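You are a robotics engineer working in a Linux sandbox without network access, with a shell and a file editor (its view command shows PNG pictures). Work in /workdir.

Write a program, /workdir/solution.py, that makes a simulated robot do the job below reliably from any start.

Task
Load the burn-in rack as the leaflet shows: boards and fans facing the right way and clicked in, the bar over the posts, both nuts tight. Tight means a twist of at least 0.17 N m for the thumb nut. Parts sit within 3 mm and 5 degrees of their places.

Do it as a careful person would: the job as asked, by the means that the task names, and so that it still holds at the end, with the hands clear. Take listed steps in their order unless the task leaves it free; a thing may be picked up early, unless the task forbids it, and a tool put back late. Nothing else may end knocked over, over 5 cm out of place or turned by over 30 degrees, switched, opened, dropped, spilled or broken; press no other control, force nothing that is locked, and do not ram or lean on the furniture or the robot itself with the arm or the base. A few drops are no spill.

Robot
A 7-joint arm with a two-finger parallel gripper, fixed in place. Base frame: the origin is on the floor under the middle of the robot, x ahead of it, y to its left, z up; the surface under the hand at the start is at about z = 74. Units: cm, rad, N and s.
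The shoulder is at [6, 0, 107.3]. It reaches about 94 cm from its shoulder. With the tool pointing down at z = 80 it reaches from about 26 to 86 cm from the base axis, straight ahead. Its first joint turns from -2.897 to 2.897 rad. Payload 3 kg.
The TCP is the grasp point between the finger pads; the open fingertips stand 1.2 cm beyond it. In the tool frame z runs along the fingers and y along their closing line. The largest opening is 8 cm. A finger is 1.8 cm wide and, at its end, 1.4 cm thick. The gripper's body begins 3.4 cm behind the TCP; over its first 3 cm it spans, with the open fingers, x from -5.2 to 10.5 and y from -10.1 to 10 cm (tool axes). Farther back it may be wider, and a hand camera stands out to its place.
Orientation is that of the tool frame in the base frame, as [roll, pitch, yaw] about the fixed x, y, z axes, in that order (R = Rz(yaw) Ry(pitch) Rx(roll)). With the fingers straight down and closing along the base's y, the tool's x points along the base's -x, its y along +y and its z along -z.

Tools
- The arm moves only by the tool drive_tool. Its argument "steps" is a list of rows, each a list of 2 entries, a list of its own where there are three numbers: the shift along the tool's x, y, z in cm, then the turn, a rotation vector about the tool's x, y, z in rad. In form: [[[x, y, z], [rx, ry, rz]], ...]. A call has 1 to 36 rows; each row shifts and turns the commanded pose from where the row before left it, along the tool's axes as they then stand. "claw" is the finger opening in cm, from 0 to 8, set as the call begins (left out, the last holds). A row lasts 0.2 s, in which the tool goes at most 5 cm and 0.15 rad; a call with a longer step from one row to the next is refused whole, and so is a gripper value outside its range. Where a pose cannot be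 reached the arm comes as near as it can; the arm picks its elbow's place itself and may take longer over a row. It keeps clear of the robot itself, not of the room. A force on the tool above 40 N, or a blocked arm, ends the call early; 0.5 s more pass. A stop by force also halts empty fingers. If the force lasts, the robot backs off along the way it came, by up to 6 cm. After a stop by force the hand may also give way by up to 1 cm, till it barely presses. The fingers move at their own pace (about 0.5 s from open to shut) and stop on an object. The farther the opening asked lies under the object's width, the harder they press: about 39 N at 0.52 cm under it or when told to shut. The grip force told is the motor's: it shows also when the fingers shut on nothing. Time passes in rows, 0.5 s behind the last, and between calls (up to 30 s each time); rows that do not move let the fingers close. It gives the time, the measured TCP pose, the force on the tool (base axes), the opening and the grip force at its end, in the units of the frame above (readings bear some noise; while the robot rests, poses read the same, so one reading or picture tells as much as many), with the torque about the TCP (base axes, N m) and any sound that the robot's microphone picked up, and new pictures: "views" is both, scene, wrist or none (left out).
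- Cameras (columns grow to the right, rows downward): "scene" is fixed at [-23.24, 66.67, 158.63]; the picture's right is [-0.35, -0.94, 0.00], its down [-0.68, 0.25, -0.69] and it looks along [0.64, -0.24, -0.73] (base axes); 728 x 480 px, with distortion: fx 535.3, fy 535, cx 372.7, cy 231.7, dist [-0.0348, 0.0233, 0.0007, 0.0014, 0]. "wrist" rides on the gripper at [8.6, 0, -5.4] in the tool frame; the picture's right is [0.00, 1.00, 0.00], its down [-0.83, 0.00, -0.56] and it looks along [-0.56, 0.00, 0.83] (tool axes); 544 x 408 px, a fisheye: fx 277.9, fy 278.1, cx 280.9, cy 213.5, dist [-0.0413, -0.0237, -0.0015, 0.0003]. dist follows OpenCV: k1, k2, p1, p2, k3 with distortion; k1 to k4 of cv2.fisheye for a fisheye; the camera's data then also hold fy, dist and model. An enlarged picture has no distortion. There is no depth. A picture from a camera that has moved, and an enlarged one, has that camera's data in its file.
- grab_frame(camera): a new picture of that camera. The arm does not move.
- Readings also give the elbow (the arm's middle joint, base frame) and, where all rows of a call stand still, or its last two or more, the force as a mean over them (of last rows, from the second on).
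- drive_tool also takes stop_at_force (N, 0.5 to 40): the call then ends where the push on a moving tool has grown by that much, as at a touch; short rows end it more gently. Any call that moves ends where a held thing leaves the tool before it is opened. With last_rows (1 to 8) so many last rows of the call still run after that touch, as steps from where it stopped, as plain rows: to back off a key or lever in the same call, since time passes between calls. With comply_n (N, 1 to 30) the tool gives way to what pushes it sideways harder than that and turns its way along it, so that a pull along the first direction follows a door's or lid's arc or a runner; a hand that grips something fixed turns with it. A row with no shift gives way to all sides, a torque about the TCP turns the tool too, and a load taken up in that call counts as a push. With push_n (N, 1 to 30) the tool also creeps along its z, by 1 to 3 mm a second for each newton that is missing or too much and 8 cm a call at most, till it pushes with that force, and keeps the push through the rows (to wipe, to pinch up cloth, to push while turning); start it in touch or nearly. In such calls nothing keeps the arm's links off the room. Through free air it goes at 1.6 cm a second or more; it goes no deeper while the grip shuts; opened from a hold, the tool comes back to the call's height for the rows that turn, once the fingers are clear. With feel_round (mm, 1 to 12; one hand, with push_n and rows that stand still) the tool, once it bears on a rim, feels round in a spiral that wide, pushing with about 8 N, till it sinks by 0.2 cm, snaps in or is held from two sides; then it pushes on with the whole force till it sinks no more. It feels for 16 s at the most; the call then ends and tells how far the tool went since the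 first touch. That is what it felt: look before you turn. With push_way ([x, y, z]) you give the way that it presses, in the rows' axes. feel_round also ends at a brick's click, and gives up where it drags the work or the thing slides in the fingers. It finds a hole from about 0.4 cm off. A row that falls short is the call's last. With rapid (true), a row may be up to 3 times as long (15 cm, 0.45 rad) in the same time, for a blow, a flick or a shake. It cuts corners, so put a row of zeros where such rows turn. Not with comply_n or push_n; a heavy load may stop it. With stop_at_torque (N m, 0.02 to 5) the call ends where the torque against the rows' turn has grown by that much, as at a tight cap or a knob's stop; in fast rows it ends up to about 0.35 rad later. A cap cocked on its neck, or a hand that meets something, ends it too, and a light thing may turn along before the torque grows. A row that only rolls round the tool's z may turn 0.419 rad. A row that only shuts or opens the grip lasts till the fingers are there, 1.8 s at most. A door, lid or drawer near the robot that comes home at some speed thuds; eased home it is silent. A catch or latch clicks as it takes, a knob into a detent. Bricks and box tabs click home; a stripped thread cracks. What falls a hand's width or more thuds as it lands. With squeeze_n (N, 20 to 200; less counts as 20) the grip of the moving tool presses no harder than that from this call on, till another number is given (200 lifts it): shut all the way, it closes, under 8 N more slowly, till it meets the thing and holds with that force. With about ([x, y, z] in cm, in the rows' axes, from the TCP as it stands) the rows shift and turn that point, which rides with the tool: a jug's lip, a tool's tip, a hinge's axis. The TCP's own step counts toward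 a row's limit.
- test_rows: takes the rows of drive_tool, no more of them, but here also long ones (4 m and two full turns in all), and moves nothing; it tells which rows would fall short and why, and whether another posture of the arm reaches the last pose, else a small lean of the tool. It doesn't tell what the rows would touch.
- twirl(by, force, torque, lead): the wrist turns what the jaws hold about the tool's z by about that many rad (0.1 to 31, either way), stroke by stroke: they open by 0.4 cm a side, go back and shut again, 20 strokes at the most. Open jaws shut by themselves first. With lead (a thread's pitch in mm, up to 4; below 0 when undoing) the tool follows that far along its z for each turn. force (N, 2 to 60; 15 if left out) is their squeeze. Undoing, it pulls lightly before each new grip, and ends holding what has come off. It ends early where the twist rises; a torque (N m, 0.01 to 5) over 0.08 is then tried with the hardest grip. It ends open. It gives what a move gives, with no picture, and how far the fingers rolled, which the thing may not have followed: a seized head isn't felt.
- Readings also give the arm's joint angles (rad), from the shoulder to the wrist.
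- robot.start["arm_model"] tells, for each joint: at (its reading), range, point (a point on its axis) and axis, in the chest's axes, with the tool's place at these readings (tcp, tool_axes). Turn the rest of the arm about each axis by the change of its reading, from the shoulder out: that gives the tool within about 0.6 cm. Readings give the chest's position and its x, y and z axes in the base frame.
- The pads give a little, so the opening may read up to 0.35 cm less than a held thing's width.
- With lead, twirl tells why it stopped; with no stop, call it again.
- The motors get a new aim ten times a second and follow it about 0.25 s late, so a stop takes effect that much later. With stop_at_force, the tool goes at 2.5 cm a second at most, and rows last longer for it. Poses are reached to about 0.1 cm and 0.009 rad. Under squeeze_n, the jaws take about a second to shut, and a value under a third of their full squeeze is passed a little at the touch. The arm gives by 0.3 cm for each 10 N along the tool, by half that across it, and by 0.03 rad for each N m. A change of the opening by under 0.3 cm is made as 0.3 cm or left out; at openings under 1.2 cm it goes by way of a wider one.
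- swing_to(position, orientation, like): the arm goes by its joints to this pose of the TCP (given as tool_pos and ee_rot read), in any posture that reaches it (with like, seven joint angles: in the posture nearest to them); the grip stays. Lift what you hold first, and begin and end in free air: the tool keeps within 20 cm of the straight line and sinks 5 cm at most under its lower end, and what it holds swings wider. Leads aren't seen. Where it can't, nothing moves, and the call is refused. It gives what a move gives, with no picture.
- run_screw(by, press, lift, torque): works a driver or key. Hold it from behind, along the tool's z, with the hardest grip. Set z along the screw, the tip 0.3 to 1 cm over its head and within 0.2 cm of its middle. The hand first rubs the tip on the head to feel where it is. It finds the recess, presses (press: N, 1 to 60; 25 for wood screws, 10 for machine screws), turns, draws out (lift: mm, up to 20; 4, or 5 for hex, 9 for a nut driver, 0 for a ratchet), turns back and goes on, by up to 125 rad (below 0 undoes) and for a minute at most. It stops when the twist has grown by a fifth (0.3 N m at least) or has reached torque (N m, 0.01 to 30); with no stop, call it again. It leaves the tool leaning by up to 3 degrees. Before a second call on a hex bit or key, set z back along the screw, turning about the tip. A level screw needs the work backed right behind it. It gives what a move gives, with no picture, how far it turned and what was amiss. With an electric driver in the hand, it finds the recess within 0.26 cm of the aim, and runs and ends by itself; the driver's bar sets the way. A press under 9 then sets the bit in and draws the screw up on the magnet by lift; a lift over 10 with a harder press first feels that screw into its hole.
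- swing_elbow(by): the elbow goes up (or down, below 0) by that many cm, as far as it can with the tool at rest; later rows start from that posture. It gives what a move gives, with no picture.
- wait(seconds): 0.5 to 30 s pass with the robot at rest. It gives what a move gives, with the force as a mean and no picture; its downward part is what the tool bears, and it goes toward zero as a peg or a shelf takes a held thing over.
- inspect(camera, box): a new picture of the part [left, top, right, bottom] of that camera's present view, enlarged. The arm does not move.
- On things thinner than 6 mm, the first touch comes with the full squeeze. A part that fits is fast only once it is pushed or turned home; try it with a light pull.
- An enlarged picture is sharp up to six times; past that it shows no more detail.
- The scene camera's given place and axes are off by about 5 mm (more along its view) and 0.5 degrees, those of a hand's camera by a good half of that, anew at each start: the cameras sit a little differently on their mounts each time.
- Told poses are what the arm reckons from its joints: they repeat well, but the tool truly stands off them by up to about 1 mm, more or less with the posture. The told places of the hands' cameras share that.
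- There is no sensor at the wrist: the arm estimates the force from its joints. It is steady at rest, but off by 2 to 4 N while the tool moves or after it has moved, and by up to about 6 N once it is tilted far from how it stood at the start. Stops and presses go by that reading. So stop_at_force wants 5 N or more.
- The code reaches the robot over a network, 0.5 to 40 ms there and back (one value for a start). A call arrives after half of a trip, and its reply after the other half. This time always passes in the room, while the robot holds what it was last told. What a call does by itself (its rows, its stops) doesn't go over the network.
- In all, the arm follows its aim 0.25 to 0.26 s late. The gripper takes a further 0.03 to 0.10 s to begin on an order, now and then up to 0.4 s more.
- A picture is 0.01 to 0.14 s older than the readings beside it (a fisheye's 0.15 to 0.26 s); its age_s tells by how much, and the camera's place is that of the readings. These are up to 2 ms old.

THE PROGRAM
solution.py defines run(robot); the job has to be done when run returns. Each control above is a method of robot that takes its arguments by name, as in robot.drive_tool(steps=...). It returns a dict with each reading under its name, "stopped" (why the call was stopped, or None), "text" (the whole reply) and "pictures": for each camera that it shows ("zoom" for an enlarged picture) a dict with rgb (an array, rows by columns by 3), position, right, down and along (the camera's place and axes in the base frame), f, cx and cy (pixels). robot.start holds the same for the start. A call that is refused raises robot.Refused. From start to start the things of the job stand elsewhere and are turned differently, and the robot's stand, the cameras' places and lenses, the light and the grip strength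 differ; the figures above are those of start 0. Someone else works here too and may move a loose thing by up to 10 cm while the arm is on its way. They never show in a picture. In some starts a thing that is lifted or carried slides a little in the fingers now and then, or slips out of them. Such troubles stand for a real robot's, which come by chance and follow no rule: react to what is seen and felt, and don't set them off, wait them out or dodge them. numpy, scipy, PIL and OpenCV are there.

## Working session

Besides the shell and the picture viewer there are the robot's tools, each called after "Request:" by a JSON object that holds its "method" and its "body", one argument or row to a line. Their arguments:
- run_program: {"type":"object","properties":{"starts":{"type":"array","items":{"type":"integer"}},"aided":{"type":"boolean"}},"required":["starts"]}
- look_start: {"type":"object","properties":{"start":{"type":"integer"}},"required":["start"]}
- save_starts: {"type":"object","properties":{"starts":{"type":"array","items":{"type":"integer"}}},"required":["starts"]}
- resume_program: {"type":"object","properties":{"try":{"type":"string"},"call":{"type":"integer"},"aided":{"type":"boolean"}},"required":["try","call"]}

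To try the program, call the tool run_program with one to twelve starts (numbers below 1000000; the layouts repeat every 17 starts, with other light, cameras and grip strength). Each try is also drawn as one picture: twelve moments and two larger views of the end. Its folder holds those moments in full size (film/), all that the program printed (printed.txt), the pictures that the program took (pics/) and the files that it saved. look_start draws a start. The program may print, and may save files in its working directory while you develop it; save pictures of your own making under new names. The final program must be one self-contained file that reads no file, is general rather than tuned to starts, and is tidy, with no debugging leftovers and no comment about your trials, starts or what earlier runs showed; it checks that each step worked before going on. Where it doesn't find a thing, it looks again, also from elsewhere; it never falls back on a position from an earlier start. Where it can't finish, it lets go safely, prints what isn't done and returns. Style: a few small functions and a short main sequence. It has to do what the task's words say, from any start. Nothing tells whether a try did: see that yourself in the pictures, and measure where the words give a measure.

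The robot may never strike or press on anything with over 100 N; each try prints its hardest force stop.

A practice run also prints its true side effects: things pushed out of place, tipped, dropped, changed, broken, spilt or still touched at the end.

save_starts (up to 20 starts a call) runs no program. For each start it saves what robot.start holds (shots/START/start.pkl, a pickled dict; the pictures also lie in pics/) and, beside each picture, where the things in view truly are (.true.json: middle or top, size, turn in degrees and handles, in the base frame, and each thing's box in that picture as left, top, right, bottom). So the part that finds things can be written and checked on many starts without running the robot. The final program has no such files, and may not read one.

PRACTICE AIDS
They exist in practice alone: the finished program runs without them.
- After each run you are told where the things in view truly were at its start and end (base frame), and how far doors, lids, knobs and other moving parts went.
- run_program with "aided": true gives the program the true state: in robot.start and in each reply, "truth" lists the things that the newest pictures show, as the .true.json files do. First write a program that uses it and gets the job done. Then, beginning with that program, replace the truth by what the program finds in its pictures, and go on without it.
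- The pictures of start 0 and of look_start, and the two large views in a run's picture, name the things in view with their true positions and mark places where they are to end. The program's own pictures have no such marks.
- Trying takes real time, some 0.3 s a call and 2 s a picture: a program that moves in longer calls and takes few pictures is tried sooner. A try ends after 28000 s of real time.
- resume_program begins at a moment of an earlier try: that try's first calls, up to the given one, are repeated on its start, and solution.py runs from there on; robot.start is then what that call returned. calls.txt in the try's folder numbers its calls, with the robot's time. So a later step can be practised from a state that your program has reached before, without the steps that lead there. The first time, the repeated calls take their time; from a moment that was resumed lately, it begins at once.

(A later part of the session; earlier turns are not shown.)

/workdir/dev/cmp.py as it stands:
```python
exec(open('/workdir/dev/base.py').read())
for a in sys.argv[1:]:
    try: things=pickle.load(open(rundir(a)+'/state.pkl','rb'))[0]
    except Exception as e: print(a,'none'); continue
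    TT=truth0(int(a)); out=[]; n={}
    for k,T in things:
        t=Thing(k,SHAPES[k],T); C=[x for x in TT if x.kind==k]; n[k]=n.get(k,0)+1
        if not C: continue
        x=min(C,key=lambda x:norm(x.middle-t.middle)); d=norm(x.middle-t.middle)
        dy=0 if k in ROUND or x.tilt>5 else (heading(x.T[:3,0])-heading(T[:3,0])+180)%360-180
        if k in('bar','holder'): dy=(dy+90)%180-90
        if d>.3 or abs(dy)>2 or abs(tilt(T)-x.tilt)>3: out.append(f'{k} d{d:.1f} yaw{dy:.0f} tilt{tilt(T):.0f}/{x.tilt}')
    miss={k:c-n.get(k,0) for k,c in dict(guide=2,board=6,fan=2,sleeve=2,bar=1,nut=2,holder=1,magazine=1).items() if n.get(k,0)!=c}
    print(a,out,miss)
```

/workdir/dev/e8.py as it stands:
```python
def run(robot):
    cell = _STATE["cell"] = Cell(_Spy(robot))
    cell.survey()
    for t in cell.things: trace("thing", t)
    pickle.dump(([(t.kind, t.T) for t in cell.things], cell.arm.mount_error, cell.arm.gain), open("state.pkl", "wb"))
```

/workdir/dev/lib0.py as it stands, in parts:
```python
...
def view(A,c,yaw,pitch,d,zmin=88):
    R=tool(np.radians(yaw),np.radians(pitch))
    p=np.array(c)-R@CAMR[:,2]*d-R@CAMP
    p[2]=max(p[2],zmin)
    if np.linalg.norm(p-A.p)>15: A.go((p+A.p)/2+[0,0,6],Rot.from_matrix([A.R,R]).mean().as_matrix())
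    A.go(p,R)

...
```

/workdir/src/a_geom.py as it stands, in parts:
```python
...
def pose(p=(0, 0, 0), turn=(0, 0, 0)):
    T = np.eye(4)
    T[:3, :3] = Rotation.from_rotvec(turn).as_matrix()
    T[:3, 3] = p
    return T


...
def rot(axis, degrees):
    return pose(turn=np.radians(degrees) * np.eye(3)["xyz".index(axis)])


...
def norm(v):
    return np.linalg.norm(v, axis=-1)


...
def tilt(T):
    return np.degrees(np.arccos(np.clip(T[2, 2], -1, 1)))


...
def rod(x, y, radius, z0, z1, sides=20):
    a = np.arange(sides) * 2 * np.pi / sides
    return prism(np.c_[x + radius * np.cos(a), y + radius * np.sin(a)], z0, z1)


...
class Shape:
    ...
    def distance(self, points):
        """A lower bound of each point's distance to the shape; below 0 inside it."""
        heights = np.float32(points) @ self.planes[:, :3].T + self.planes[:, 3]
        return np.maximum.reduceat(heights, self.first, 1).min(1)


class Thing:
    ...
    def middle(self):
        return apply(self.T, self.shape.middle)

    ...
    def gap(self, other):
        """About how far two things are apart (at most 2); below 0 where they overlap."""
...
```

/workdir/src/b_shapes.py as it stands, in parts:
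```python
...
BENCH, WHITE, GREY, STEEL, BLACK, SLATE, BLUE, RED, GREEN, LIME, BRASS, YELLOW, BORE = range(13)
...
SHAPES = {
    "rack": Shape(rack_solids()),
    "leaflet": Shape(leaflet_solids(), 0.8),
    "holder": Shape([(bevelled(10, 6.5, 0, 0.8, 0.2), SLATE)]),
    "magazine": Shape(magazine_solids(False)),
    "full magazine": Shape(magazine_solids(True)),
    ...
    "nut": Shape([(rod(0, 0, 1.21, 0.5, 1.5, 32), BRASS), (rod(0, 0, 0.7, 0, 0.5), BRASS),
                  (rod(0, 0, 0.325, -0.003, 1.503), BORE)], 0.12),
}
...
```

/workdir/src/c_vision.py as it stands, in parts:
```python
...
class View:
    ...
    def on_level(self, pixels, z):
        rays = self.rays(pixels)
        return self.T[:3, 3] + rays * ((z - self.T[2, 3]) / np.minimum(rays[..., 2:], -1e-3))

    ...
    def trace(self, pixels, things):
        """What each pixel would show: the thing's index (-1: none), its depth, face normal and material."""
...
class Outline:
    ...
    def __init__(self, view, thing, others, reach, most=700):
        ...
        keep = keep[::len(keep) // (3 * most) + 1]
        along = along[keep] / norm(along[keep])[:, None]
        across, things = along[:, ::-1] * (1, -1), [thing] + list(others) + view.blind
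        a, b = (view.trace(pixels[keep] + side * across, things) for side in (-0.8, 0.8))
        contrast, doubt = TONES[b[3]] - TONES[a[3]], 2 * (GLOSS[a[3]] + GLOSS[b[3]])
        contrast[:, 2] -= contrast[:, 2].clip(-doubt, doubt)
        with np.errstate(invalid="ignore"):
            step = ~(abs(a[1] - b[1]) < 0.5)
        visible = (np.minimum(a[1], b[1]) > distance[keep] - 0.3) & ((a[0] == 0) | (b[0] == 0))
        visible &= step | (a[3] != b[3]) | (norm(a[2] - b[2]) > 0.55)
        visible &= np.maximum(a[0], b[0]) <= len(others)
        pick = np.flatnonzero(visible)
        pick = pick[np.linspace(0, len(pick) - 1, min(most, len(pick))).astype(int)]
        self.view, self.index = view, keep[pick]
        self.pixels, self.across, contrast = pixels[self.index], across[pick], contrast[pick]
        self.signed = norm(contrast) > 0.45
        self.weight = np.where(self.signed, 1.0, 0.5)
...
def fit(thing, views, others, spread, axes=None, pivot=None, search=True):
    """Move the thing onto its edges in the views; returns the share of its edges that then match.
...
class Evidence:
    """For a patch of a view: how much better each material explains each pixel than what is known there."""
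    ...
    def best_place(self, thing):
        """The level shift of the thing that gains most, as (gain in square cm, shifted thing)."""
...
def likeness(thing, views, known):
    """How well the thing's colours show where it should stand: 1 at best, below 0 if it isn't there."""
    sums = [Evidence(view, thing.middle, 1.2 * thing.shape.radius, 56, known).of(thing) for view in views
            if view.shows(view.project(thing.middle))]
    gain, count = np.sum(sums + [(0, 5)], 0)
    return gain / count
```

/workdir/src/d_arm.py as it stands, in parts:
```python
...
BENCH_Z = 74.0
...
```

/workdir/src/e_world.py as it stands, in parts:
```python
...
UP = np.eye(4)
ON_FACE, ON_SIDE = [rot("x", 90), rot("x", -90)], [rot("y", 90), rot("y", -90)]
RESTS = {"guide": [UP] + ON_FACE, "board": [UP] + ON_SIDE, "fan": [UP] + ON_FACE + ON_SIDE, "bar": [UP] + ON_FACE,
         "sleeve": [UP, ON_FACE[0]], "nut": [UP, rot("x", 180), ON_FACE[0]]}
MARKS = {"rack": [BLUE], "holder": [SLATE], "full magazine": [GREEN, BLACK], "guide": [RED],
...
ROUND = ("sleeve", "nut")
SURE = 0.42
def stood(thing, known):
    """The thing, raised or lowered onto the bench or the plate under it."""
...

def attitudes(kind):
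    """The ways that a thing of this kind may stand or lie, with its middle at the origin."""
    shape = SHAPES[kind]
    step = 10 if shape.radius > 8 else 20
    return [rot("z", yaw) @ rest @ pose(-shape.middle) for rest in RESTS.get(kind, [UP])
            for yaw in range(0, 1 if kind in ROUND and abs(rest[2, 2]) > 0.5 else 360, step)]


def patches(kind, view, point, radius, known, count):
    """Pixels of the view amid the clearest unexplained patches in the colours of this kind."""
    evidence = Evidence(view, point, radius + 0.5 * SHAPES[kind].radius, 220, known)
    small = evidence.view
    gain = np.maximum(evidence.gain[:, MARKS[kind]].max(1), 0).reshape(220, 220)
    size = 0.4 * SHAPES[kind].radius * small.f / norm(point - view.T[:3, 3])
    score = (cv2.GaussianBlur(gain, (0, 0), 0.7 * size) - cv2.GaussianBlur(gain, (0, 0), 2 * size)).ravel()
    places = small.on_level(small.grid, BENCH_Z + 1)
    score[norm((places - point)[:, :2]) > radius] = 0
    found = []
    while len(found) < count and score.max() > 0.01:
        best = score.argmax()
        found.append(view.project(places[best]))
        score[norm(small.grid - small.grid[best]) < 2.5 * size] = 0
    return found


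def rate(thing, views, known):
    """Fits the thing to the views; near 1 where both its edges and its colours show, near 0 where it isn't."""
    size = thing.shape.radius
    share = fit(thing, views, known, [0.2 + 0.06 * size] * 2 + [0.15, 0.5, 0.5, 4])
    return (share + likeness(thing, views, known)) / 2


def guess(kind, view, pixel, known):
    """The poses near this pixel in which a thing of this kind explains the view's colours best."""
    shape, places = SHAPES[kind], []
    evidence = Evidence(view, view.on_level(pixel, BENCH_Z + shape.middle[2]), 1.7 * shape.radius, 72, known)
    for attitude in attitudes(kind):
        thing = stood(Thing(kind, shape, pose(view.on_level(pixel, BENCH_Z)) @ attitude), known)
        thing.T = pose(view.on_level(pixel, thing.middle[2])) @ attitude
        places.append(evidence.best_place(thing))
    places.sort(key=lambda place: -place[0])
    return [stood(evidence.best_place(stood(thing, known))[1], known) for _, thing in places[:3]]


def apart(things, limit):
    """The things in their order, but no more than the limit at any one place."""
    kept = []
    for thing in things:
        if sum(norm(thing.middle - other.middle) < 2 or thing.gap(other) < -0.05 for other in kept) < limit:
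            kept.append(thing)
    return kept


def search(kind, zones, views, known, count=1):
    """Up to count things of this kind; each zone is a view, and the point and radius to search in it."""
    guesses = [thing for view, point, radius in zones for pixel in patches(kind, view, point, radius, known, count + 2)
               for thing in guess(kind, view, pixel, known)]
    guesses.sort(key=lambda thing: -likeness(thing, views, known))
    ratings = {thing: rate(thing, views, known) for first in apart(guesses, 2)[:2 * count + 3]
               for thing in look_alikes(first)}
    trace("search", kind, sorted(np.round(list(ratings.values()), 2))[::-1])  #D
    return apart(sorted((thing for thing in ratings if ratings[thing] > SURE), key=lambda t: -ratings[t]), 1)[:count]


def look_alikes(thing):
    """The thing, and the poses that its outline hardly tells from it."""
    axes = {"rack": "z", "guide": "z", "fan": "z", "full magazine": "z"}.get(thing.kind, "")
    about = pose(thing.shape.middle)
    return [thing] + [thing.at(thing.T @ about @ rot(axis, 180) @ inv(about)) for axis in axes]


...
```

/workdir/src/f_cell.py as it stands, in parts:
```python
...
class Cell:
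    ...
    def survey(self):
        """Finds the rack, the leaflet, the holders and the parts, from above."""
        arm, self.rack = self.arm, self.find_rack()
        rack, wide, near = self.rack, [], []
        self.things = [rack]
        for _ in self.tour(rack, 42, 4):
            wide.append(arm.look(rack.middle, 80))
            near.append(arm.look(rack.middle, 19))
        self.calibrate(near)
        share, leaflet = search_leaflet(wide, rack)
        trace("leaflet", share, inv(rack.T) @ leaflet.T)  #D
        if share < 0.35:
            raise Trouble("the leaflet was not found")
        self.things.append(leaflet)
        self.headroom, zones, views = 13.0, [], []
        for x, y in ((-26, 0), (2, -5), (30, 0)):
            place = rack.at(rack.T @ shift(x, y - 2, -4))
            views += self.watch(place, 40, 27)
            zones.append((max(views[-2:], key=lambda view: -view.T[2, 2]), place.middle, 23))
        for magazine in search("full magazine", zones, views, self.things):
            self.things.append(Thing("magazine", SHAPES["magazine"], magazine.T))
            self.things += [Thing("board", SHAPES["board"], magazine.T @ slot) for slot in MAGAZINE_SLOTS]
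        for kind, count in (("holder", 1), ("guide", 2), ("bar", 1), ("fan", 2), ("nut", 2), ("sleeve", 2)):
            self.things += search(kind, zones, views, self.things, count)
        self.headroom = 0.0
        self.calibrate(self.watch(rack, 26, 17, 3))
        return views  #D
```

View /workdir/v/a.png

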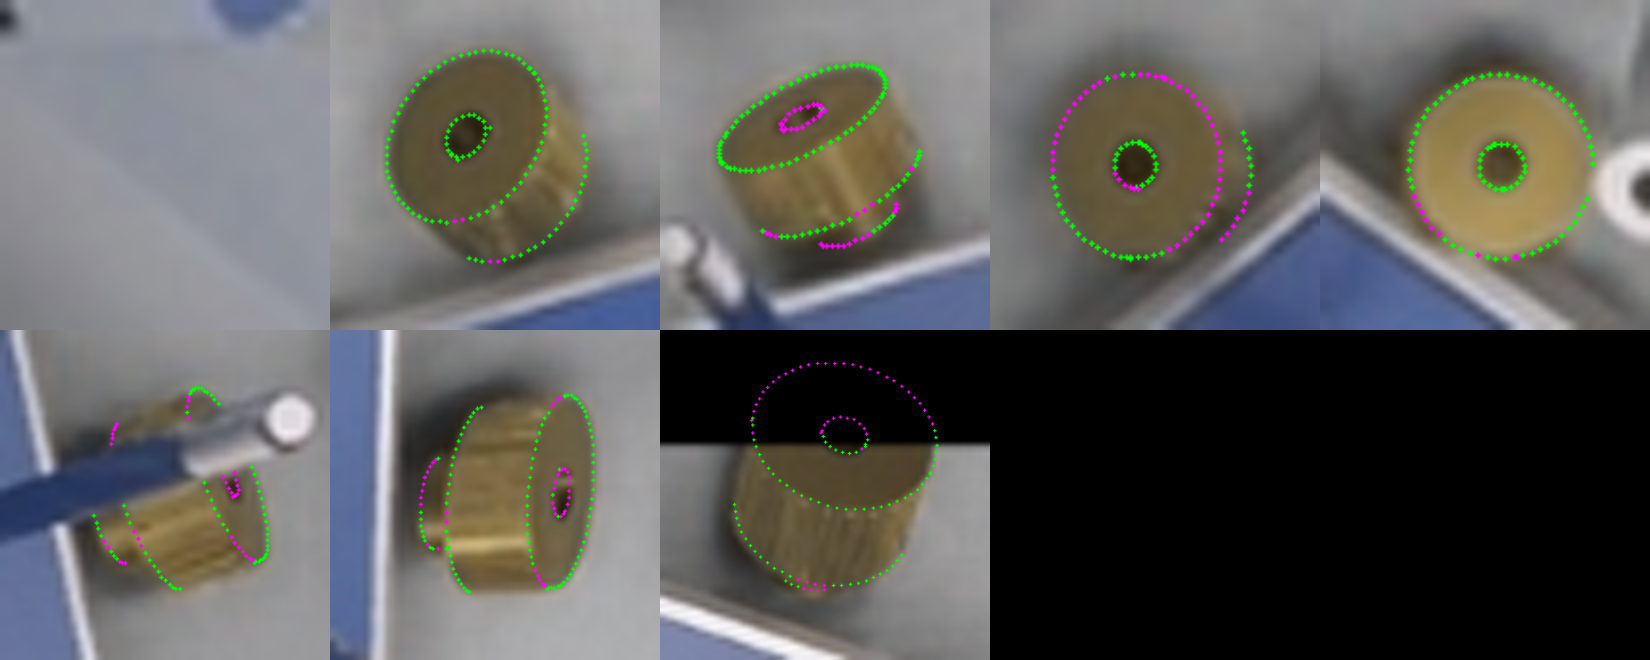

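```bash
cd /workdir && python - <<'E'
s=open('src/c_vision.py').read()
s=s.replace("> distance[keep] - 0.3) &","> distance[keep] - np.where(sharp[keep], 0.3, 0.8)) &")
open('src/c_vision.py','w').write(s)
s=open('src/b_shapes.py').read()
s=s.replace("(rod(0, 0, 0.325, -0.003, 1.503), BORE)","(rod(0, 0, 0.31, -0.003, 1.503), BLACK)")
open('src/b_shapes.py','w').write(s)
s=open('src/e_world.py').read()
s=s.replace('"nut": [UP, rot("x", 180), ON_FACE[0]]','"nut": [UP, rot("x", 46), ON_FACE[0], rot("x", 180)]')
a=s.index('def attitudes'); b=s.index('def patches')
s=s[:a]+'''def attitudes(kind, rest):
    """A thing of this kind in this rest, turned every way, with its middle at the origin."""
    shape = SHAPES[kind]
    step = 360 if kind in ROUND and abs(rest[2, 2]) > 0.99 else 10 if shape.radius > 8 else 20
    return [rot("z", yaw) @ rest @ pose(-shape.middle) for yaw in range(0, 360, step)]


'''+s[b:]
a=s.index('def rate('); b=s.index('def look_alikes')
s=s[:a]+'''def rate(thing, views, known):
    """Fits the thing to the views; near 1 where both its edges and its colours show, near 0 where it isn't."""
    size = thing.shape.radius
    share = fit(thing, views, known, [0.2 + 0.06 * size] * 2 + [0.2, *[1 + 8 / size] * 2, 4 + 8 / size])
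    return 0.65 * share + 0.35 * likeness(thing, views, known)


def guess(kind, view, pixel, known):
    """For each rest of this kind, the pose near the pixel that explains the view's colours best."""
    shape, guesses = SHAPES[kind], []
    evidence = Evidence(view, view.on_level(pixel, BENCH_Z + shape.middle[2]), 1.7 * shape.radius, 72, known)
    for rest in RESTS.get(kind, [UP]):
        places = []
        for attitude in attitudes(kind, rest):
            thing = stood(Thing(kind, shape, pose(view.on_level(pixel, BENCH_Z)) @ attitude), known)
            thing.T = pose(view.on_level(pixel, thing.middle[2])) @ attitude
            places.append(evidence.best_place(thing))
        best = max(places, key=lambda place: place[0])[1]
        guesses.append(stood(evidence.best_place(stood(best, known))[1], known))
    return guesses


def overlap(a, b):
    return norm(a.middle - b.middle) < 2 or a.gap(b) < -0.2


def search(kind, zones, views, known, count=1):
    """Up to count things of this kind; each zone is a view, and the point and radius to search in it."""
    looks = {thing: likeness(thing, views, known) for view, point, radius in zones
             for pixel in patches(kind, view, point, radius, known, count + 2)
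             for thing in guess(kind, view, pixel, known)}
    guesses, ratings = sorted(looks, key=looks.get, reverse=True), {}
    for _ in range(count + 2):
        here = [thing for thing in guesses if overlap(thing, guesses[0]) and looks[thing] > -0.1]
        guesses = [thing for thing in guesses if not overlap(thing, guesses[0])]
        rests = {tuple(thing.T[2, :3].round(1)): thing for thing in reversed(here)}
        ratings.update({thing: rate(thing, views, known) for first in rests.values() for thing in look_alikes(first)})
    trace("search", kind, [f"{ratings[t]:.2f}@{t.middle[0]:.0f},{t.middle[1]:.0f}/{tilt(t.T):.0f}" for t in sorted(ratings, key=ratings.get, reverse=True)[:7]])  #D
    found = []
    for thing in sorted(ratings, key=ratings.get, reverse=True):
        if ratings[thing] > SURE and not any(overlap(thing, other) for other in found):
            found.append(thing)
    return found[:count]


'''+s[b:]
open('src/e_world.py','w').write(s)
s=open('src/f_cell.py').read()
s=s.replace('("bar", 1), ("fan", 2),','("fan", 2), ("bar", 1),').replace("        return views  #D\n","")
open('src/f_cell.py','w').write(s)
E
./build.sh dev/hook.py dev/e8.py
```

```text
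966 solution.py
```

Request:
{"method": "run_program", "body": {
  "starts": [1,5,8,9,13,14,15,16]
}}

```text
start 1: the program ran to its end; ended at 100 s after 31 calls; force stops 0; side effects: none; picture: runs/015_start1/film.png
truly, at the start (base frame, cm): card guide middle [52.8, 21.1, 76.1], turned -59.0 degrees; spacer sleeve middle [55.2, 31.0, 78.2], turned -44.0 degrees; card guide middle [59.8, 44.3, 76.1], turned 43.0 degrees; spacer sleeve middle [66.0, 20.5, 78.2], turned -44.0 degrees; hold-down bar middle [29.6, 34.4, 76.8], turned -36.0 degrees; burn-in board middle [12.5, 53.0, 79.4], turned -123.0 degrees; burn-in board middle [14.3, 55.8, 79.4], turned -123.0 degrees; burn-in board middle [16.1, 58.5, 79.4], turned -123.0 degrees; burn-in board middle [17.9, 61.3, 79.4], turned -123.0 degrees; burn-in board middle [19.8, 64.0, 79.4], turned -123.0 degrees; burn-in board middle [21.6, 66.8, 79.4], turned -123.0 degrees; cooling fan middle [62.3, 34.3, 78.2], turned -44.0 degrees; thumb nut middle [58.7, 27.6, 75.5], turned -44.0 degrees; cooling fan middle [69.1, 27.6, 78.2], turned -44.0 degrees; thumb nut middle [74.6, 34.5, 74.7], turned 135.0 degrees
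truly, at the end (base frame, cm): card guide middle [52.8, 21.1, 76.1], turned -59.0 degrees; spacer sleeve middle [55.2, 31.0, 78.2], turned -44.0 degrees; card guide middle [59.8, 44.3, 76.1], turned 43.0 degrees; spacer sleeve middle [66.0, 20.5, 78.2], turned -44.0 degrees; hold-down bar middle [29.6, 34.4, 76.8], turned -36.0 degrees; burn-in board middle [12.5, 53.0, 79.4], turned -123.0 degrees; burn-in board middle [14.3, 55.8, 79.4], turned -123.0 degrees; burn-in board middle [16.1, 58.5, 79.4], turned -123.0 degrees; burn-in board middle [17.9, 61.3, 79.4], turned -123.0 degrees; burn-in board middle [19.8, 64.0, 79.4], turned -123.0 degrees; burn-in board middle [21.6, 66.8, 79.4], turned -123.0 degrees; cooling fan middle [62.3, 34.3, 78.2], turned -44.0 degrees; thumb nut middle [58.7, 27.6, 75.5], turned -44.0 degrees; cooling fan middle [69.1, 27.6, 78.2], turned -44.0 degrees; thumb nut middle [74.6, 34.5, 74.7], turned 135.0 degrees; fittings holder middle [63.0, 28.3, 75.1], turned -44.0 degrees

start 5: the program ran to its end; ended at 97 s after 31 calls; force stops 0; side effects: none; picture: runs/015_start5/film.png
truly, at the start (base frame, cm): card guide middle [58.1, 18.5, 76.1], turned -35.0 degrees; spacer sleeve middle [66.4, 28.4, 78.2], turned -24.0 degrees; card guide middle [59.8, 36.4, 76.1], turned -135.0 degrees; spacer sleeve middle [80.1, 22.2, 78.2], turned -24.0 degrees; hold-down bar middle [41.1, 41.7, 76.8], turned -40.0 degrees; burn-in board middle [25.3, 55.2, 79.4], turned -110.0 degrees; burn-in board middle [26.5, 58.3, 79.4], turned -110.0 degrees; burn-in board middle [27.6, 61.4, 79.4], turned -110.0 degrees; burn-in board middle [28.7, 64.5, 79.4], turned -110.0 degrees; burn-in board middle [29.9,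 67.6, 79.4], turned -110.0 degrees; burn-in board middle [31.0, 70.7, 79.4], turned -110.0 degrees; cooling fan middle [71.9, 33.9, 78.2], turned -24.0 degrees; thumb nut middle [70.9, 26.3, 75.5], turned -24.0 degrees; cooling fan middle [80.6, 29.9, 78.2], turned -24.0 degrees; thumb nut middle [76.2, 26.2, 75.5], turned 77.0 degrees
truly, at the end (base frame, cm): card guide middle [58.1, 18.5, 76.1], turned -35.0 degrees; spacer sleeve middle [66.4, 28.4, 78.2], turned -24.0 degrees; card guide middle [59.8, 36.4, 76.1], turned -135.0 degrees; spacer sleeve middle [80.1, 22.2, 78.2], turned -24.0 degrees; hold-down bar middle [41.1, 41.7, 76.8], turned -40.0 degrees; burn-in board middle [25.3, 55.2, 79.4], turned -110.0 degrees; burn-in board middle [26.5, 58.3, 79.4], turned -110.0 degrees; burn-in board middle [27.6, 61.4, 79.4], turned -110.0 degrees; burn-in board middle [28.7, 64.5, 79.4], turned -110.0 degrees; burn-in board middle [29.9, 67.6, 79.4], turned -110.0 degrees; burn-in board middle [31.0, 70.7, 79.4], turned -110.0 degrees; cooling fan middle [71.9, 33.9, 78.2], turned -24.0 degrees; thumb nut middle [70.9, 26.3, 75.5], turned -24.0 degrees; cooling fan middle [80.6, 29.9, 78.2], turned -24.0 degrees; thumb nut middle [76.2, 26.2, 75.5], turned 77.0 degrees; leaflet middle [77.8, 63.6, 87.3], turned -41.0 degrees

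start 8: the program ran to its end; ended at 94 s after 31 calls; force stops 0; side effects: none; picture: runs/015_start8/film.png
truly, at the start (base frame, cm): card guide middle [73.5, -54.0, 76.1], turned -169.0 degrees; spacer sleeve middle [63.3, -32.5, 78.2], turned -90.0 degrees; card guide middle [74.2, -10.4, 76.1], turned -104.0 degrees; spacer sleeve middle [63.3, -47.5, 78.2], turned -90.0 degrees; hold-down bar middle [43.1, -10.5, 76.8], turned -90.0 degrees; burn-in board middle [56.6, 19.3, 79.4], turned -173.0 degrees; burn-in board middle [59.9, 19.7, 79.4], turned -173.0 degrees; burn-in board middle [63.1, 20.1, 79.4], turned -173.0 degrees; burn-in board middle [66.4, 20.5, 79.4], turned -173.0 degrees; burn-in board middle [69.7, 20.8, 79.4], turned -173.0 degrees; burn-in board middle [73.0, 21.2, 79.4], turned -173.0 degrees; cooling fan middle [70.6, -35.2, 78.2], turned -90.0 degrees; thumb nut middle [64.0, -26.9, 74.7], turned -60.0 degrees; cooling fan middle [70.6, -44.8, 78.2], turned -90.0 degrees; thumb nut middle [64.5, -41.5, 75.5], turned -90.0 degrees; fittings holder middle [66.8, -40.0, 75.1], turned -90.0 degrees
truly, at the end (base frame, cm): card guide middle [73.5, -54.0, 76.1], turned -169.0 degrees; spacer sleeve middle [63.3, -32.5, 78.2], turned -90.0 degrees; card guide middle [74.2, -10.4, 76.1], turned -104.0 degrees; spacer sleeve middle [63.3, -47.5, 78.2], turned -90.0 degrees; hold-down bar middle [43.1, -10.5, 76.8], turned -90.0 degrees; burn-in board middle [56.6, 19.3, 79.4], turned -173.0 degrees; burn-in board middle [59.9, 19.7, 79.4], turned -173.0 degrees; burn-in board middle [63.1, 20.1, 79.4], turned -173.0 degrees; burn-in board middle [66.4, 20.5, 79.4], turned -173.0 degrees; burn-in board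 middle [69.7, 20.8, 79.4], turned -173.0 degrees; burn-in board middle [73.0, 21.2, 79.4], turned -173.0 degrees; cooling fan middle [70.6, -35.2, 78.2], turned -90.0 degrees; thumb nut middle [64.0, -26.9, 74.7], turned -60.0 degrees; cooling fan middle [70.6, -44.8, 78.2], turned -90.0 degrees; thumb nut middle [64.5, -41.5, 75.5], turned -90.0 degrees; leaflet middle [92.6, -15.1, 87.3], turned -86.0 degrees

start 9: the program ran to its end; ended at 94 s after 31 calls; force stops 0; side effects: none; picture: runs/015_start9/film.png
truly, at the start (base frame, cm): card guide middle [49.7, 14.6, 76.1], turned 112.0 degrees; spacer sleeve middle [56.8, 29.0, 78.2], turned -52.0 degrees; card guide middle [33.0, 34.1, 76.1], turned -50.0 degrees; spacer sleeve middle [66.0, 17.2, 78.2], turned -52.0 degrees; hold-down bar middle [30.6, 30.6, 76.8], turned -45.0 degrees; burn-in board middle [14.9, 45.5, 79.4], turned -140.0 degrees; burn-in board middle [17.4, 47.6, 79.4], turned -140.0 degrees; burn-in board middle [20.0, 49.7, 79.4], turned -140.0 degrees; burn-in board middle [22.5, 51.8, 79.4], turned -140.0 degrees; burn-in board middle [25.0, 53.9, 79.4], turned -140.0 degrees; burn-in board middle [27.6, 56.0, 79.4], turned -140.0 degrees; cooling fan middle [64.2, 31.4, 78.2], turned -52.0 degrees; thumb nut middle [59.8, 25.1, 75.5], turned -52.0 degrees; cooling fan middle [72.9, 30.2, 75.2], turned 127.0 degrees; thumb nut middle [82.0, 17.5, 74.7], turned 1.0 degrees; fittings holder middle [64.2, 25.2, 75.1], turned -52.0 degrees
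truly, at the end (base frame, cm): card guide middle [49.7, 14.6, 76.1], turned 112.0 degrees; spacer sleeve middle [56.8, 29.0, 78.2], turned -52.0 degrees; card guide middle [33.0, 34.1, 76.1], turned -50.0 degrees; spacer sleeve middle [66.0, 17.2, 78.2], turned -52.0 degrees; hold-down bar middle [30.6, 30.6, 76.8], turned -45.0 degrees; burn-in board middle [14.9, 45.5, 79.4], turned -140.0 degrees; burn-in board middle [17.4, 47.6, 79.4], turned -140.0 degrees; burn-in board middle [20.0, 49.7, 79.4], turned -140.0 degrees; burn-in board middle [22.5, 51.8, 79.4], turned -140.0 degrees; burn-in board middle [25.0, 53.9, 79.4], turned -140.0 degrees; burn-in board middle [27.6, 56.0, 79.4], turned -140.0 degrees; cooling fan middle [64.2, 31.4, 78.2], turned -52.0 degrees; thumb nut middle [59.8, 25.1, 75.5], turned -52.0 degrees; cooling fan middle [72.9, 30.2, 75.2], turned 127.0 degrees; thumb nut middle [82.0, 17.5, 74.7], turned 1.0 degrees; leaflet middle [47.4, 64.8, 87.3], turned -44.0 degrees

start 13: the program ran to its end; ended at 98 s after 31 calls; force stops 0; side effects: none; picture: runs/015_start13/film.png
truly, at the start (base frame, cm): card guide middle [63.4, 4.8, 76.1], turned -45.0 degrees; spacer sleeve middle [75.5, 25.1, 78.2], turned -37.0 degrees; card guide middle [72.9, 15.0, 76.1], turned -38.0 degrees; spacer sleeve middle [87.5, 16.1, 78.2], turned -37.0 degrees; hold-down bar middle [48.7, 31.9, 76.8], turned -57.0 degrees; burn-in board middle [34.4, 56.5, 79.4], turned -109.0 degrees; burn-in board middle [35.5, 59.7, 79.4], turned -109.0 degrees; burn-in board middle [36.5, 62.8, 79.4], turned -109.0 degrees; burn-in board middle [37.6, 65.9, 79.4], turned -109.0 degrees; burn-in board middle [38.6, 69.0, 79.4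], turned -109.0 degrees; burn-in board middle [39.7, 72.2, 79.4], turned -109.0 degrees; cooling fan middle [82.0, 29.3, 78.2], turned -37.0 degrees; thumb nut middle [68.8, 28.2, 74.7], turned 62.0 degrees; cooling fan middle [89.7, 23.6, 78.2], turned -37.0 degrees; thumb nut middle [83.6, 19.1, 75.5], turned -37.0 degrees
truly, at the end (base frame, cm): card guide middle [63.4, 4.8, 76.1], turned -45.0 degrees; spacer sleeve middle [75.5, 25.1, 78.2], turned -37.0 degrees; card guide middle [72.9, 15.0, 76.1], turned -38.0 degrees; spacer sleeve middle [87.5, 16.1, 78.2], turned -37.0 degrees; hold-down bar middle [48.7, 31.9, 76.8], turned -57.0 degrees; burn-in board middle [34.4, 56.5, 79.4], turned -109.0 degrees; burn-in board middle [35.5, 59.7, 79.4], turned -109.0 degrees; burn-in board middle [36.5, 62.8, 79.4], turned -109.0 degrees; burn-in board middle [37.6, 65.9, 79.4], turned -109.0 degrees; burn-in board middle [38.6, 69.0, 79.4], turned -109.0 degrees; burn-in board middle [39.7, 72.2, 79.4], turned -109.0 degrees; cooling fan middle [82.0, 29.3, 78.2], turned -37.0 degrees; thumb nut middle [68.8, 28.2, 74.7], turned 62.0 degrees; cooling fan middle [89.7, 23.6, 78.2], turned -37.0 degrees; thumb nut middle [83.6, 19.1, 75.5], turned -37.0 degrees; leaflet middle [83.3, 54.5, 87.3], turned -49.0 degrees

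start 14: the program ran to its end; ended at 111 s after 32 calls; force stops 0; side effects: none; picture: runs/015_start14/film.png
truly, at the start (base frame, cm): card guide middle [75.6, 18.5, 76.1], turned 128.0 degrees; spacer sleeve middle [72.1, 32.1, 78.2], turned -45.0 degrees; card guide middle [58.9, 23.2, 76.1], turned 138.0 degrees; spacer sleeve middle [82.8, 21.5, 78.2], turned -45.0 degrees; hold-down bar middle [30.8, 38.8, 76.8], turned -50.0 degrees; burn-in board middle [29.4, 55.7, 79.4], turned -105.0 degrees; burn-in board middle [30.2, 58.9, 79.4], turned -105.0 degrees; burn-in board middle [31.1, 62.1, 79.4], turned -105.0 degrees; burn-in board middle [31.9, 65.3, 79.4], turned -105.0 degrees; burn-in board middle [32.8, 68.5, 79.4], turned -105.0 degrees; burn-in board middle [33.6, 71.7, 79.4], turned -105.0 degrees; cooling fan middle [79.2, 35.4, 78.2], turned -45.0 degrees; thumb nut middle [75.6, 28.6, 75.5], turned -45.0 degrees; cooling fan middle [86.0, 28.6, 78.2], turned -45.0 degrees; thumb nut middle [85.8, 19.9, 74.9], turned -54.0 degrees
truly, at the end (base frame, cm): card guide middle [75.6, 18.5, 76.1], turned 128.0 degrees; spacer sleeve middle [72.1, 32.1, 78.2], turned -45.0 degrees; card guide middle [58.9, 23.2, 76.1], turned 138.0 degrees; spacer sleeve middle [82.8, 21.5, 78.2], turned -45.0 degrees; hold-down bar middle [30.8, 38.8, 76.8], turned -50.0 degrees; burn-in board middle [29.4, 55.7, 79.4], turned -105.0 degrees; burn-in board middle [30.2, 58.9, 79.4], turned -105.0 degrees; burn-in board middle [31.1, 62.1, 79.4], turned -105.0 degrees; burn-in board middle [31.9, 65.3, 79.4], turned -105.0 degrees; burn-in board middle [32.8, 68.5, 79.4], turned -105.0 degrees; burn-in board middle [33.6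, 71.7, 79.4], turned -105.0 degrees; cooling fan middle [79.2, 35.4, 78.2], turned -45.0 degrees; thumb nut middle [75.6, 28.6, 75.5], turned -45.0 degrees; cooling fan middle [86.0, 28.6, 78.2], turned -45.0 degrees; thumb nut middle [85.8, 19.9, 74.9], turned -54.0 degrees; leaflet middle [82.5, 56.7, 87.3], turned -48.0 degrees

start 15: the program ran to its end; ended at 99 s after 31 calls; force stops 0; side effects: none; picture: runs/015_start15/film.png
truly, at the start (base frame, cm): card guide middle [52.3, 16.9, 76.1], turned 149.0 degrees; spacer sleeve middle [65.2, 33.5, 78.2], turned -55.0 degrees; card guide middle [55.1, 24.1, 76.1], turned -58.0 degrees; spacer sleeve middle [73.8, 21.2, 78.2], turned -55.0 degrees; hold-down bar middle [38.2, 42.1, 76.8], turned -38.0 degrees; burn-in board middle [20.4, 61.9, 79.4], turned -141.0 degrees; burn-in board middle [23.0, 64.0, 79.4], turned -141.0 degrees; burn-in board middle [25.6, 66.1, 79.4], turned -141.0 degrees; burn-in board middle [28.1, 68.1, 79.4], turned -141.0 degrees; burn-in board middle [30.7, 70.2, 79.4], turned -141.0 degrees; burn-in board middle [33.3, 72.3, 79.4], turned -141.0 degrees; cooling fan middle [70.5, 42.3, 75.8], turned -134.0 degrees; thumb nut middle [60.4, 37.3, 75.0], turned -111.0 degrees; cooling fan middle [78.2, 27.6, 78.2], turned -55.0 degrees; thumb nut middle [71.0, 25.2, 75.5], turned -55.0 degrees; board holder middle [27.2, 67.4, 74.7], turned -51.0 degrees
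truly, at the end (base frame, cm): card guide middle [52.3, 16.9, 76.1], turned 149.0 degrees; spacer sleeve middle [65.2, 33.5, 78.2], turned -55.0 degrees; card guide middle [55.1, 24.1, 76.1], turned -58.0 degrees; spacer sleeve middle [73.8, 21.2, 78.2], turned -55.0 degrees; hold-down bar middle [38.2, 42.1, 76.8], turned -38.0 degrees; burn-in board middle [20.4, 61.9, 79.4], turned -141.0 degrees; burn-in board middle [23.0, 64.0, 79.4], turned -141.0 degrees; burn-in board middle [25.6, 66.1, 79.4], turned -141.0 degrees; burn-in board middle [28.1, 68.1, 79.4], turned -141.0 degrees; burn-in board middle [30.7, 70.2, 79.4], turned -141.0 degrees; burn-in board middle [33.3, 72.3, 79.4], turned -141.0 degrees; cooling fan middle [70.5, 42.3, 75.8], turned -134.0 degrees; thumb nut middle [60.4, 37.3, 75.0], turned -111.0 degrees; cooling fan middle [78.2, 27.6, 78.2], turned -55.0 degrees; thumb nut middle [71.0, 25.2, 75.5], turned -55.0 degrees; leaflet middle [58.4, 76.5, 87.3], turned -58.0 degrees

start 16: the program ran to its end; ended at 99 s after 31 calls; force stops 0; side effects: none; picture: runs/015_start16/film.png
truly, at the start (base frame, cm): card guide middle [56.0, 16.8, 76.1], turned 138.0 degrees; spacer sleeve middle [59.3, 35.4, 78.2], turned -53.0 degrees; card guide middle [59.3, 20.9, 76.1], turned -41.0 degrees; spacer sleeve middle [68.4, 23.4, 78.2], turned -53.0 degrees; hold-down bar middle [33.3, 36.3, 76.8], turned -40.0 degrees; burn-in board middle [14.9, 71.7, 79.4], turned -166.0 degrees; burn-in board middle [18.1, 72.5, 79.4], turned -166.0 degrees; burn-in board middle [21.3, 73.3, 79.4], turned -166.0 degrees; burn-in board middle [24.5, 74.1, 79.4], turned -166.0 degrees; burn-in board middle [27.7, 74.9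, 79.4], turned -166.0 degrees; burn-in board middle [30.9, 75.7, 79.4], turned -166.0 degrees; cooling fan middle [60.3, 55.3, 75.2], turned -116.0 degrees; thumb nut middle [62.6, 36.5, 75.5], turned -64.0 degrees; cooling fan middle [72.6, 30.0, 78.2], turned -53.0 degrees; thumb nut middle [65.4, 27.3, 75.5], turned -53.0 degrees; fittings holder middle [66.7, 31.5, 75.1], turned -53.0 degrees
truly, at the end (base frame, cm): card guide middle [56.0, 16.8, 76.1], turned 138.0 degrees; spacer sleeve middle [59.3, 35.4, 78.2], turned -53.0 degrees; card guide middle [59.3, 20.9, 76.1], turned -41.0 degrees; spacer sleeve middle [68.4, 23.4, 78.2], turned -53.0 degrees; hold-down bar middle [33.3, 36.3, 76.8], turned -40.0 degrees; burn-in board middle [14.9, 71.7, 79.4], turned -166.0 degrees; burn-in board middle [18.1, 72.5, 79.4], turned -166.0 degrees; burn-in board middle [21.3, 73.3, 79.4], turned -166.0 degrees; burn-in board middle [24.5, 74.1, 79.4], turned -166.0 degrees; burn-in board middle [27.7, 74.9, 79.4], turned -166.0 degrees; burn-in board middle [30.9, 75.7, 79.4], turned -166.0 degrees; cooling fan middle [60.3, 55.3, 75.2], turned -116.0 degrees; thumb nut middle [62.6, 36.5, 75.5], turned -64.0 degrees; cooling fan middle [72.6, 30.0, 78.2], turned -53.0 degrees; thumb nut middle [65.4, 27.3, 75.5], turned -53.0 degrees; leaflet middle [71.0, 70.7, 87.3], turned -49.0 degrees
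```

```bash
cd /workdir; python dev/cmp.py 1 5 8 9 13 14 15 16; grep -h "search\|calibrated\|leaflet " $(ls -d runs/*_start15 | tail -1)/log.txt $(ls -d runs/*_start9 | tail -1)/log.txt | cut -c1-200
```

```text
1 ['guide d0.4 yaw0 tilt2/0', 'fan d0.5 yaw1 tilt3/0', 'nut d0.4 yaw0 tilt1/0'] {'fan': 1, 'bar': 1}
5 [] {'bar': 1}
8 ['board d0.4 yaw1 tilt5/4', 'board d0.3 yaw1 tilt5/4', 'fan d0.3 yaw1 tilt1/0', 'nut d0.3 yaw0 tilt5/0', 'sleeve d0.2 yaw0 tilt4/0', 'sleeve d0.4 yaw0 tilt1/0'] {'fan': 1, 'bar': 1}
9 [] {'fan': 1}
13 [] {'bar': 1}
14 ['board d0.3 yaw-0 tilt4/4', 'board d0.4 yaw-0 tilt4/4', 'board d0.3 yaw-0 tilt4/4', 'board d0.4 yaw-0 tilt4/4', 'board d0.3 yaw-0 tilt4/4', 'board d0.4 yaw-0 tilt4/4', 'guide d0.3 yaw-0 tilt1/0', 'bar d0.5 yaw-1 tilt1/0'] {'nut': 1}
15 [] {}
16 [] {'guide': 1, 'fan': 1, 'bar': 1}
5s c1 v0 search rack [0.75@49,48/1 0.54@49,48/1 0.35@107,73/3 0.34@107,73/2 0.08@-16,62/0 0.08@-16,62/0]
16s c13 v8 calibrated <[-0.27  0.1  -0.52] r[-0.41 -0.16 -0.08]> <[47.61 47.58 73.99] r[ -0.    -0.04 -45.03]> 0.06
23s c13 v8 leaflet 0.61 <[-13.04  28.27  -0.19] r[ -0.15   0.39 -14.72]>
50s c25 v14 search full magazine [0.84@27,67/0 0.40@27,67/1 0.22@74,30/1 0.14@73,32/1]
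56s c25 v14 search holder [0.76@72,29/1 0.06@16,24/1 0.00@64,78/0]
90s c25 v14 search guide [0.93@55,24/0 0.86@52,17/1 0.78@52,17/1 0.75@55,24/0 0.34@51,16/89 0.29@51,16/90 0.28@51,16/90]
160s c25 v14 search fan [0.86@71,42/98 0.86@71,42/98 0.75@71,42/98 0.75@71,42/98 0.65@78,28/0 0.47@78,28/3 0.45@70,42/90]
181s c25 v14 search bar [0.64@38,42/0 0.27@60,62/90 0.26@57,67/1 0.26@60,62/90 0.16@60,59/1 0.00@58,74/91 0.00@58,74/91]
198s c25 v14 search nut [0.86@60,37/48 0.86@71,25/0 0.70@71,25/180 0.68@60,37/87 0.63@71,25/89 0.62@61,37/3 0.61@71,26/37]
209s c25 v14 search sleeve [0.74@65,34/0 0.69@74,21/1 0.00@55,77/90 0.00@54,77/0 -0.02@68,16/90]
217s c31 v17 calibrated <[-0.14  0.06 -0.54] r[-0.46 -0.33 -0.01]> <[47.61 47.59 73.98] r[ -0.    -0.04 -45.17]> 0.05
5s c1 v0 search rack [0.73@42,42/0 0.51@42,42/0 0.33@97,71/2 0.33@97,71/2 0.18@-16,50/0 0.17@-16,50/0]
15s c13 v8 calibrated <[ 0.09  0.02 -0.27] r[ 0.03 -0.01  0.  ]> <[40.43 40.47 74.  ] r[  0.    -0.   -45.01]> 0.01
22s c13 v8 leaflet 0.86 <[-12.18  22.36   0.05] r[-0.51  0.07  0.64]>
46s c25 v14 search full magazine [0.78@22,51/0 0.35@22,51/1 0.16@66,29/1 0.13@65,29/2 0.08@27,7/2 0.06@28,7/1]
58s c25 v14 search holder [0.74@64,25/1 0.46@70,67/0 0.15@14,19/1]
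76s c25 v14 search guide [0.93@33,34/0 0.88@50,15/0 0.81@50,15/0 0.79@33,34/0 0.14@48,15/90 0.14@48,15/90 0.14@48,14/90]
97s c25 v14 search fan [0.84@73,30/90 0.84@73,30/90 0.79@73,30/90 0.79@73,30/90 0.44@72,29/93 0.40@72,29/92 0.40@73,29/89]
110s c25 v14 search bar [0.65@31,31/0 0.22@53,62/1 0.14@14,21/0 0.11@53,58/90 0.10@53,58/90 0.07@12,20/90 0.05@13,21/90]
129s c25 v14 search nut [0.91@82,18/1 0.82@60,25/1 0.71@82,18/179 0.66@60,25/179 0.62@82,17/42 0.61@60,25/82 0.59@82,18/96]
143s c25 v14 search sleeve [0.90@66,17/1 0.78@57,29/0 0.00@40,71/0 0.00@44,64/90]
155s c31 v17 calibrated <[ 0.06  0.03 -0.28] r[0.04 0.03 0.04]> <[40.42 40.48 73.98] r[  0.    -0.01 -45.04]> 0.02
```

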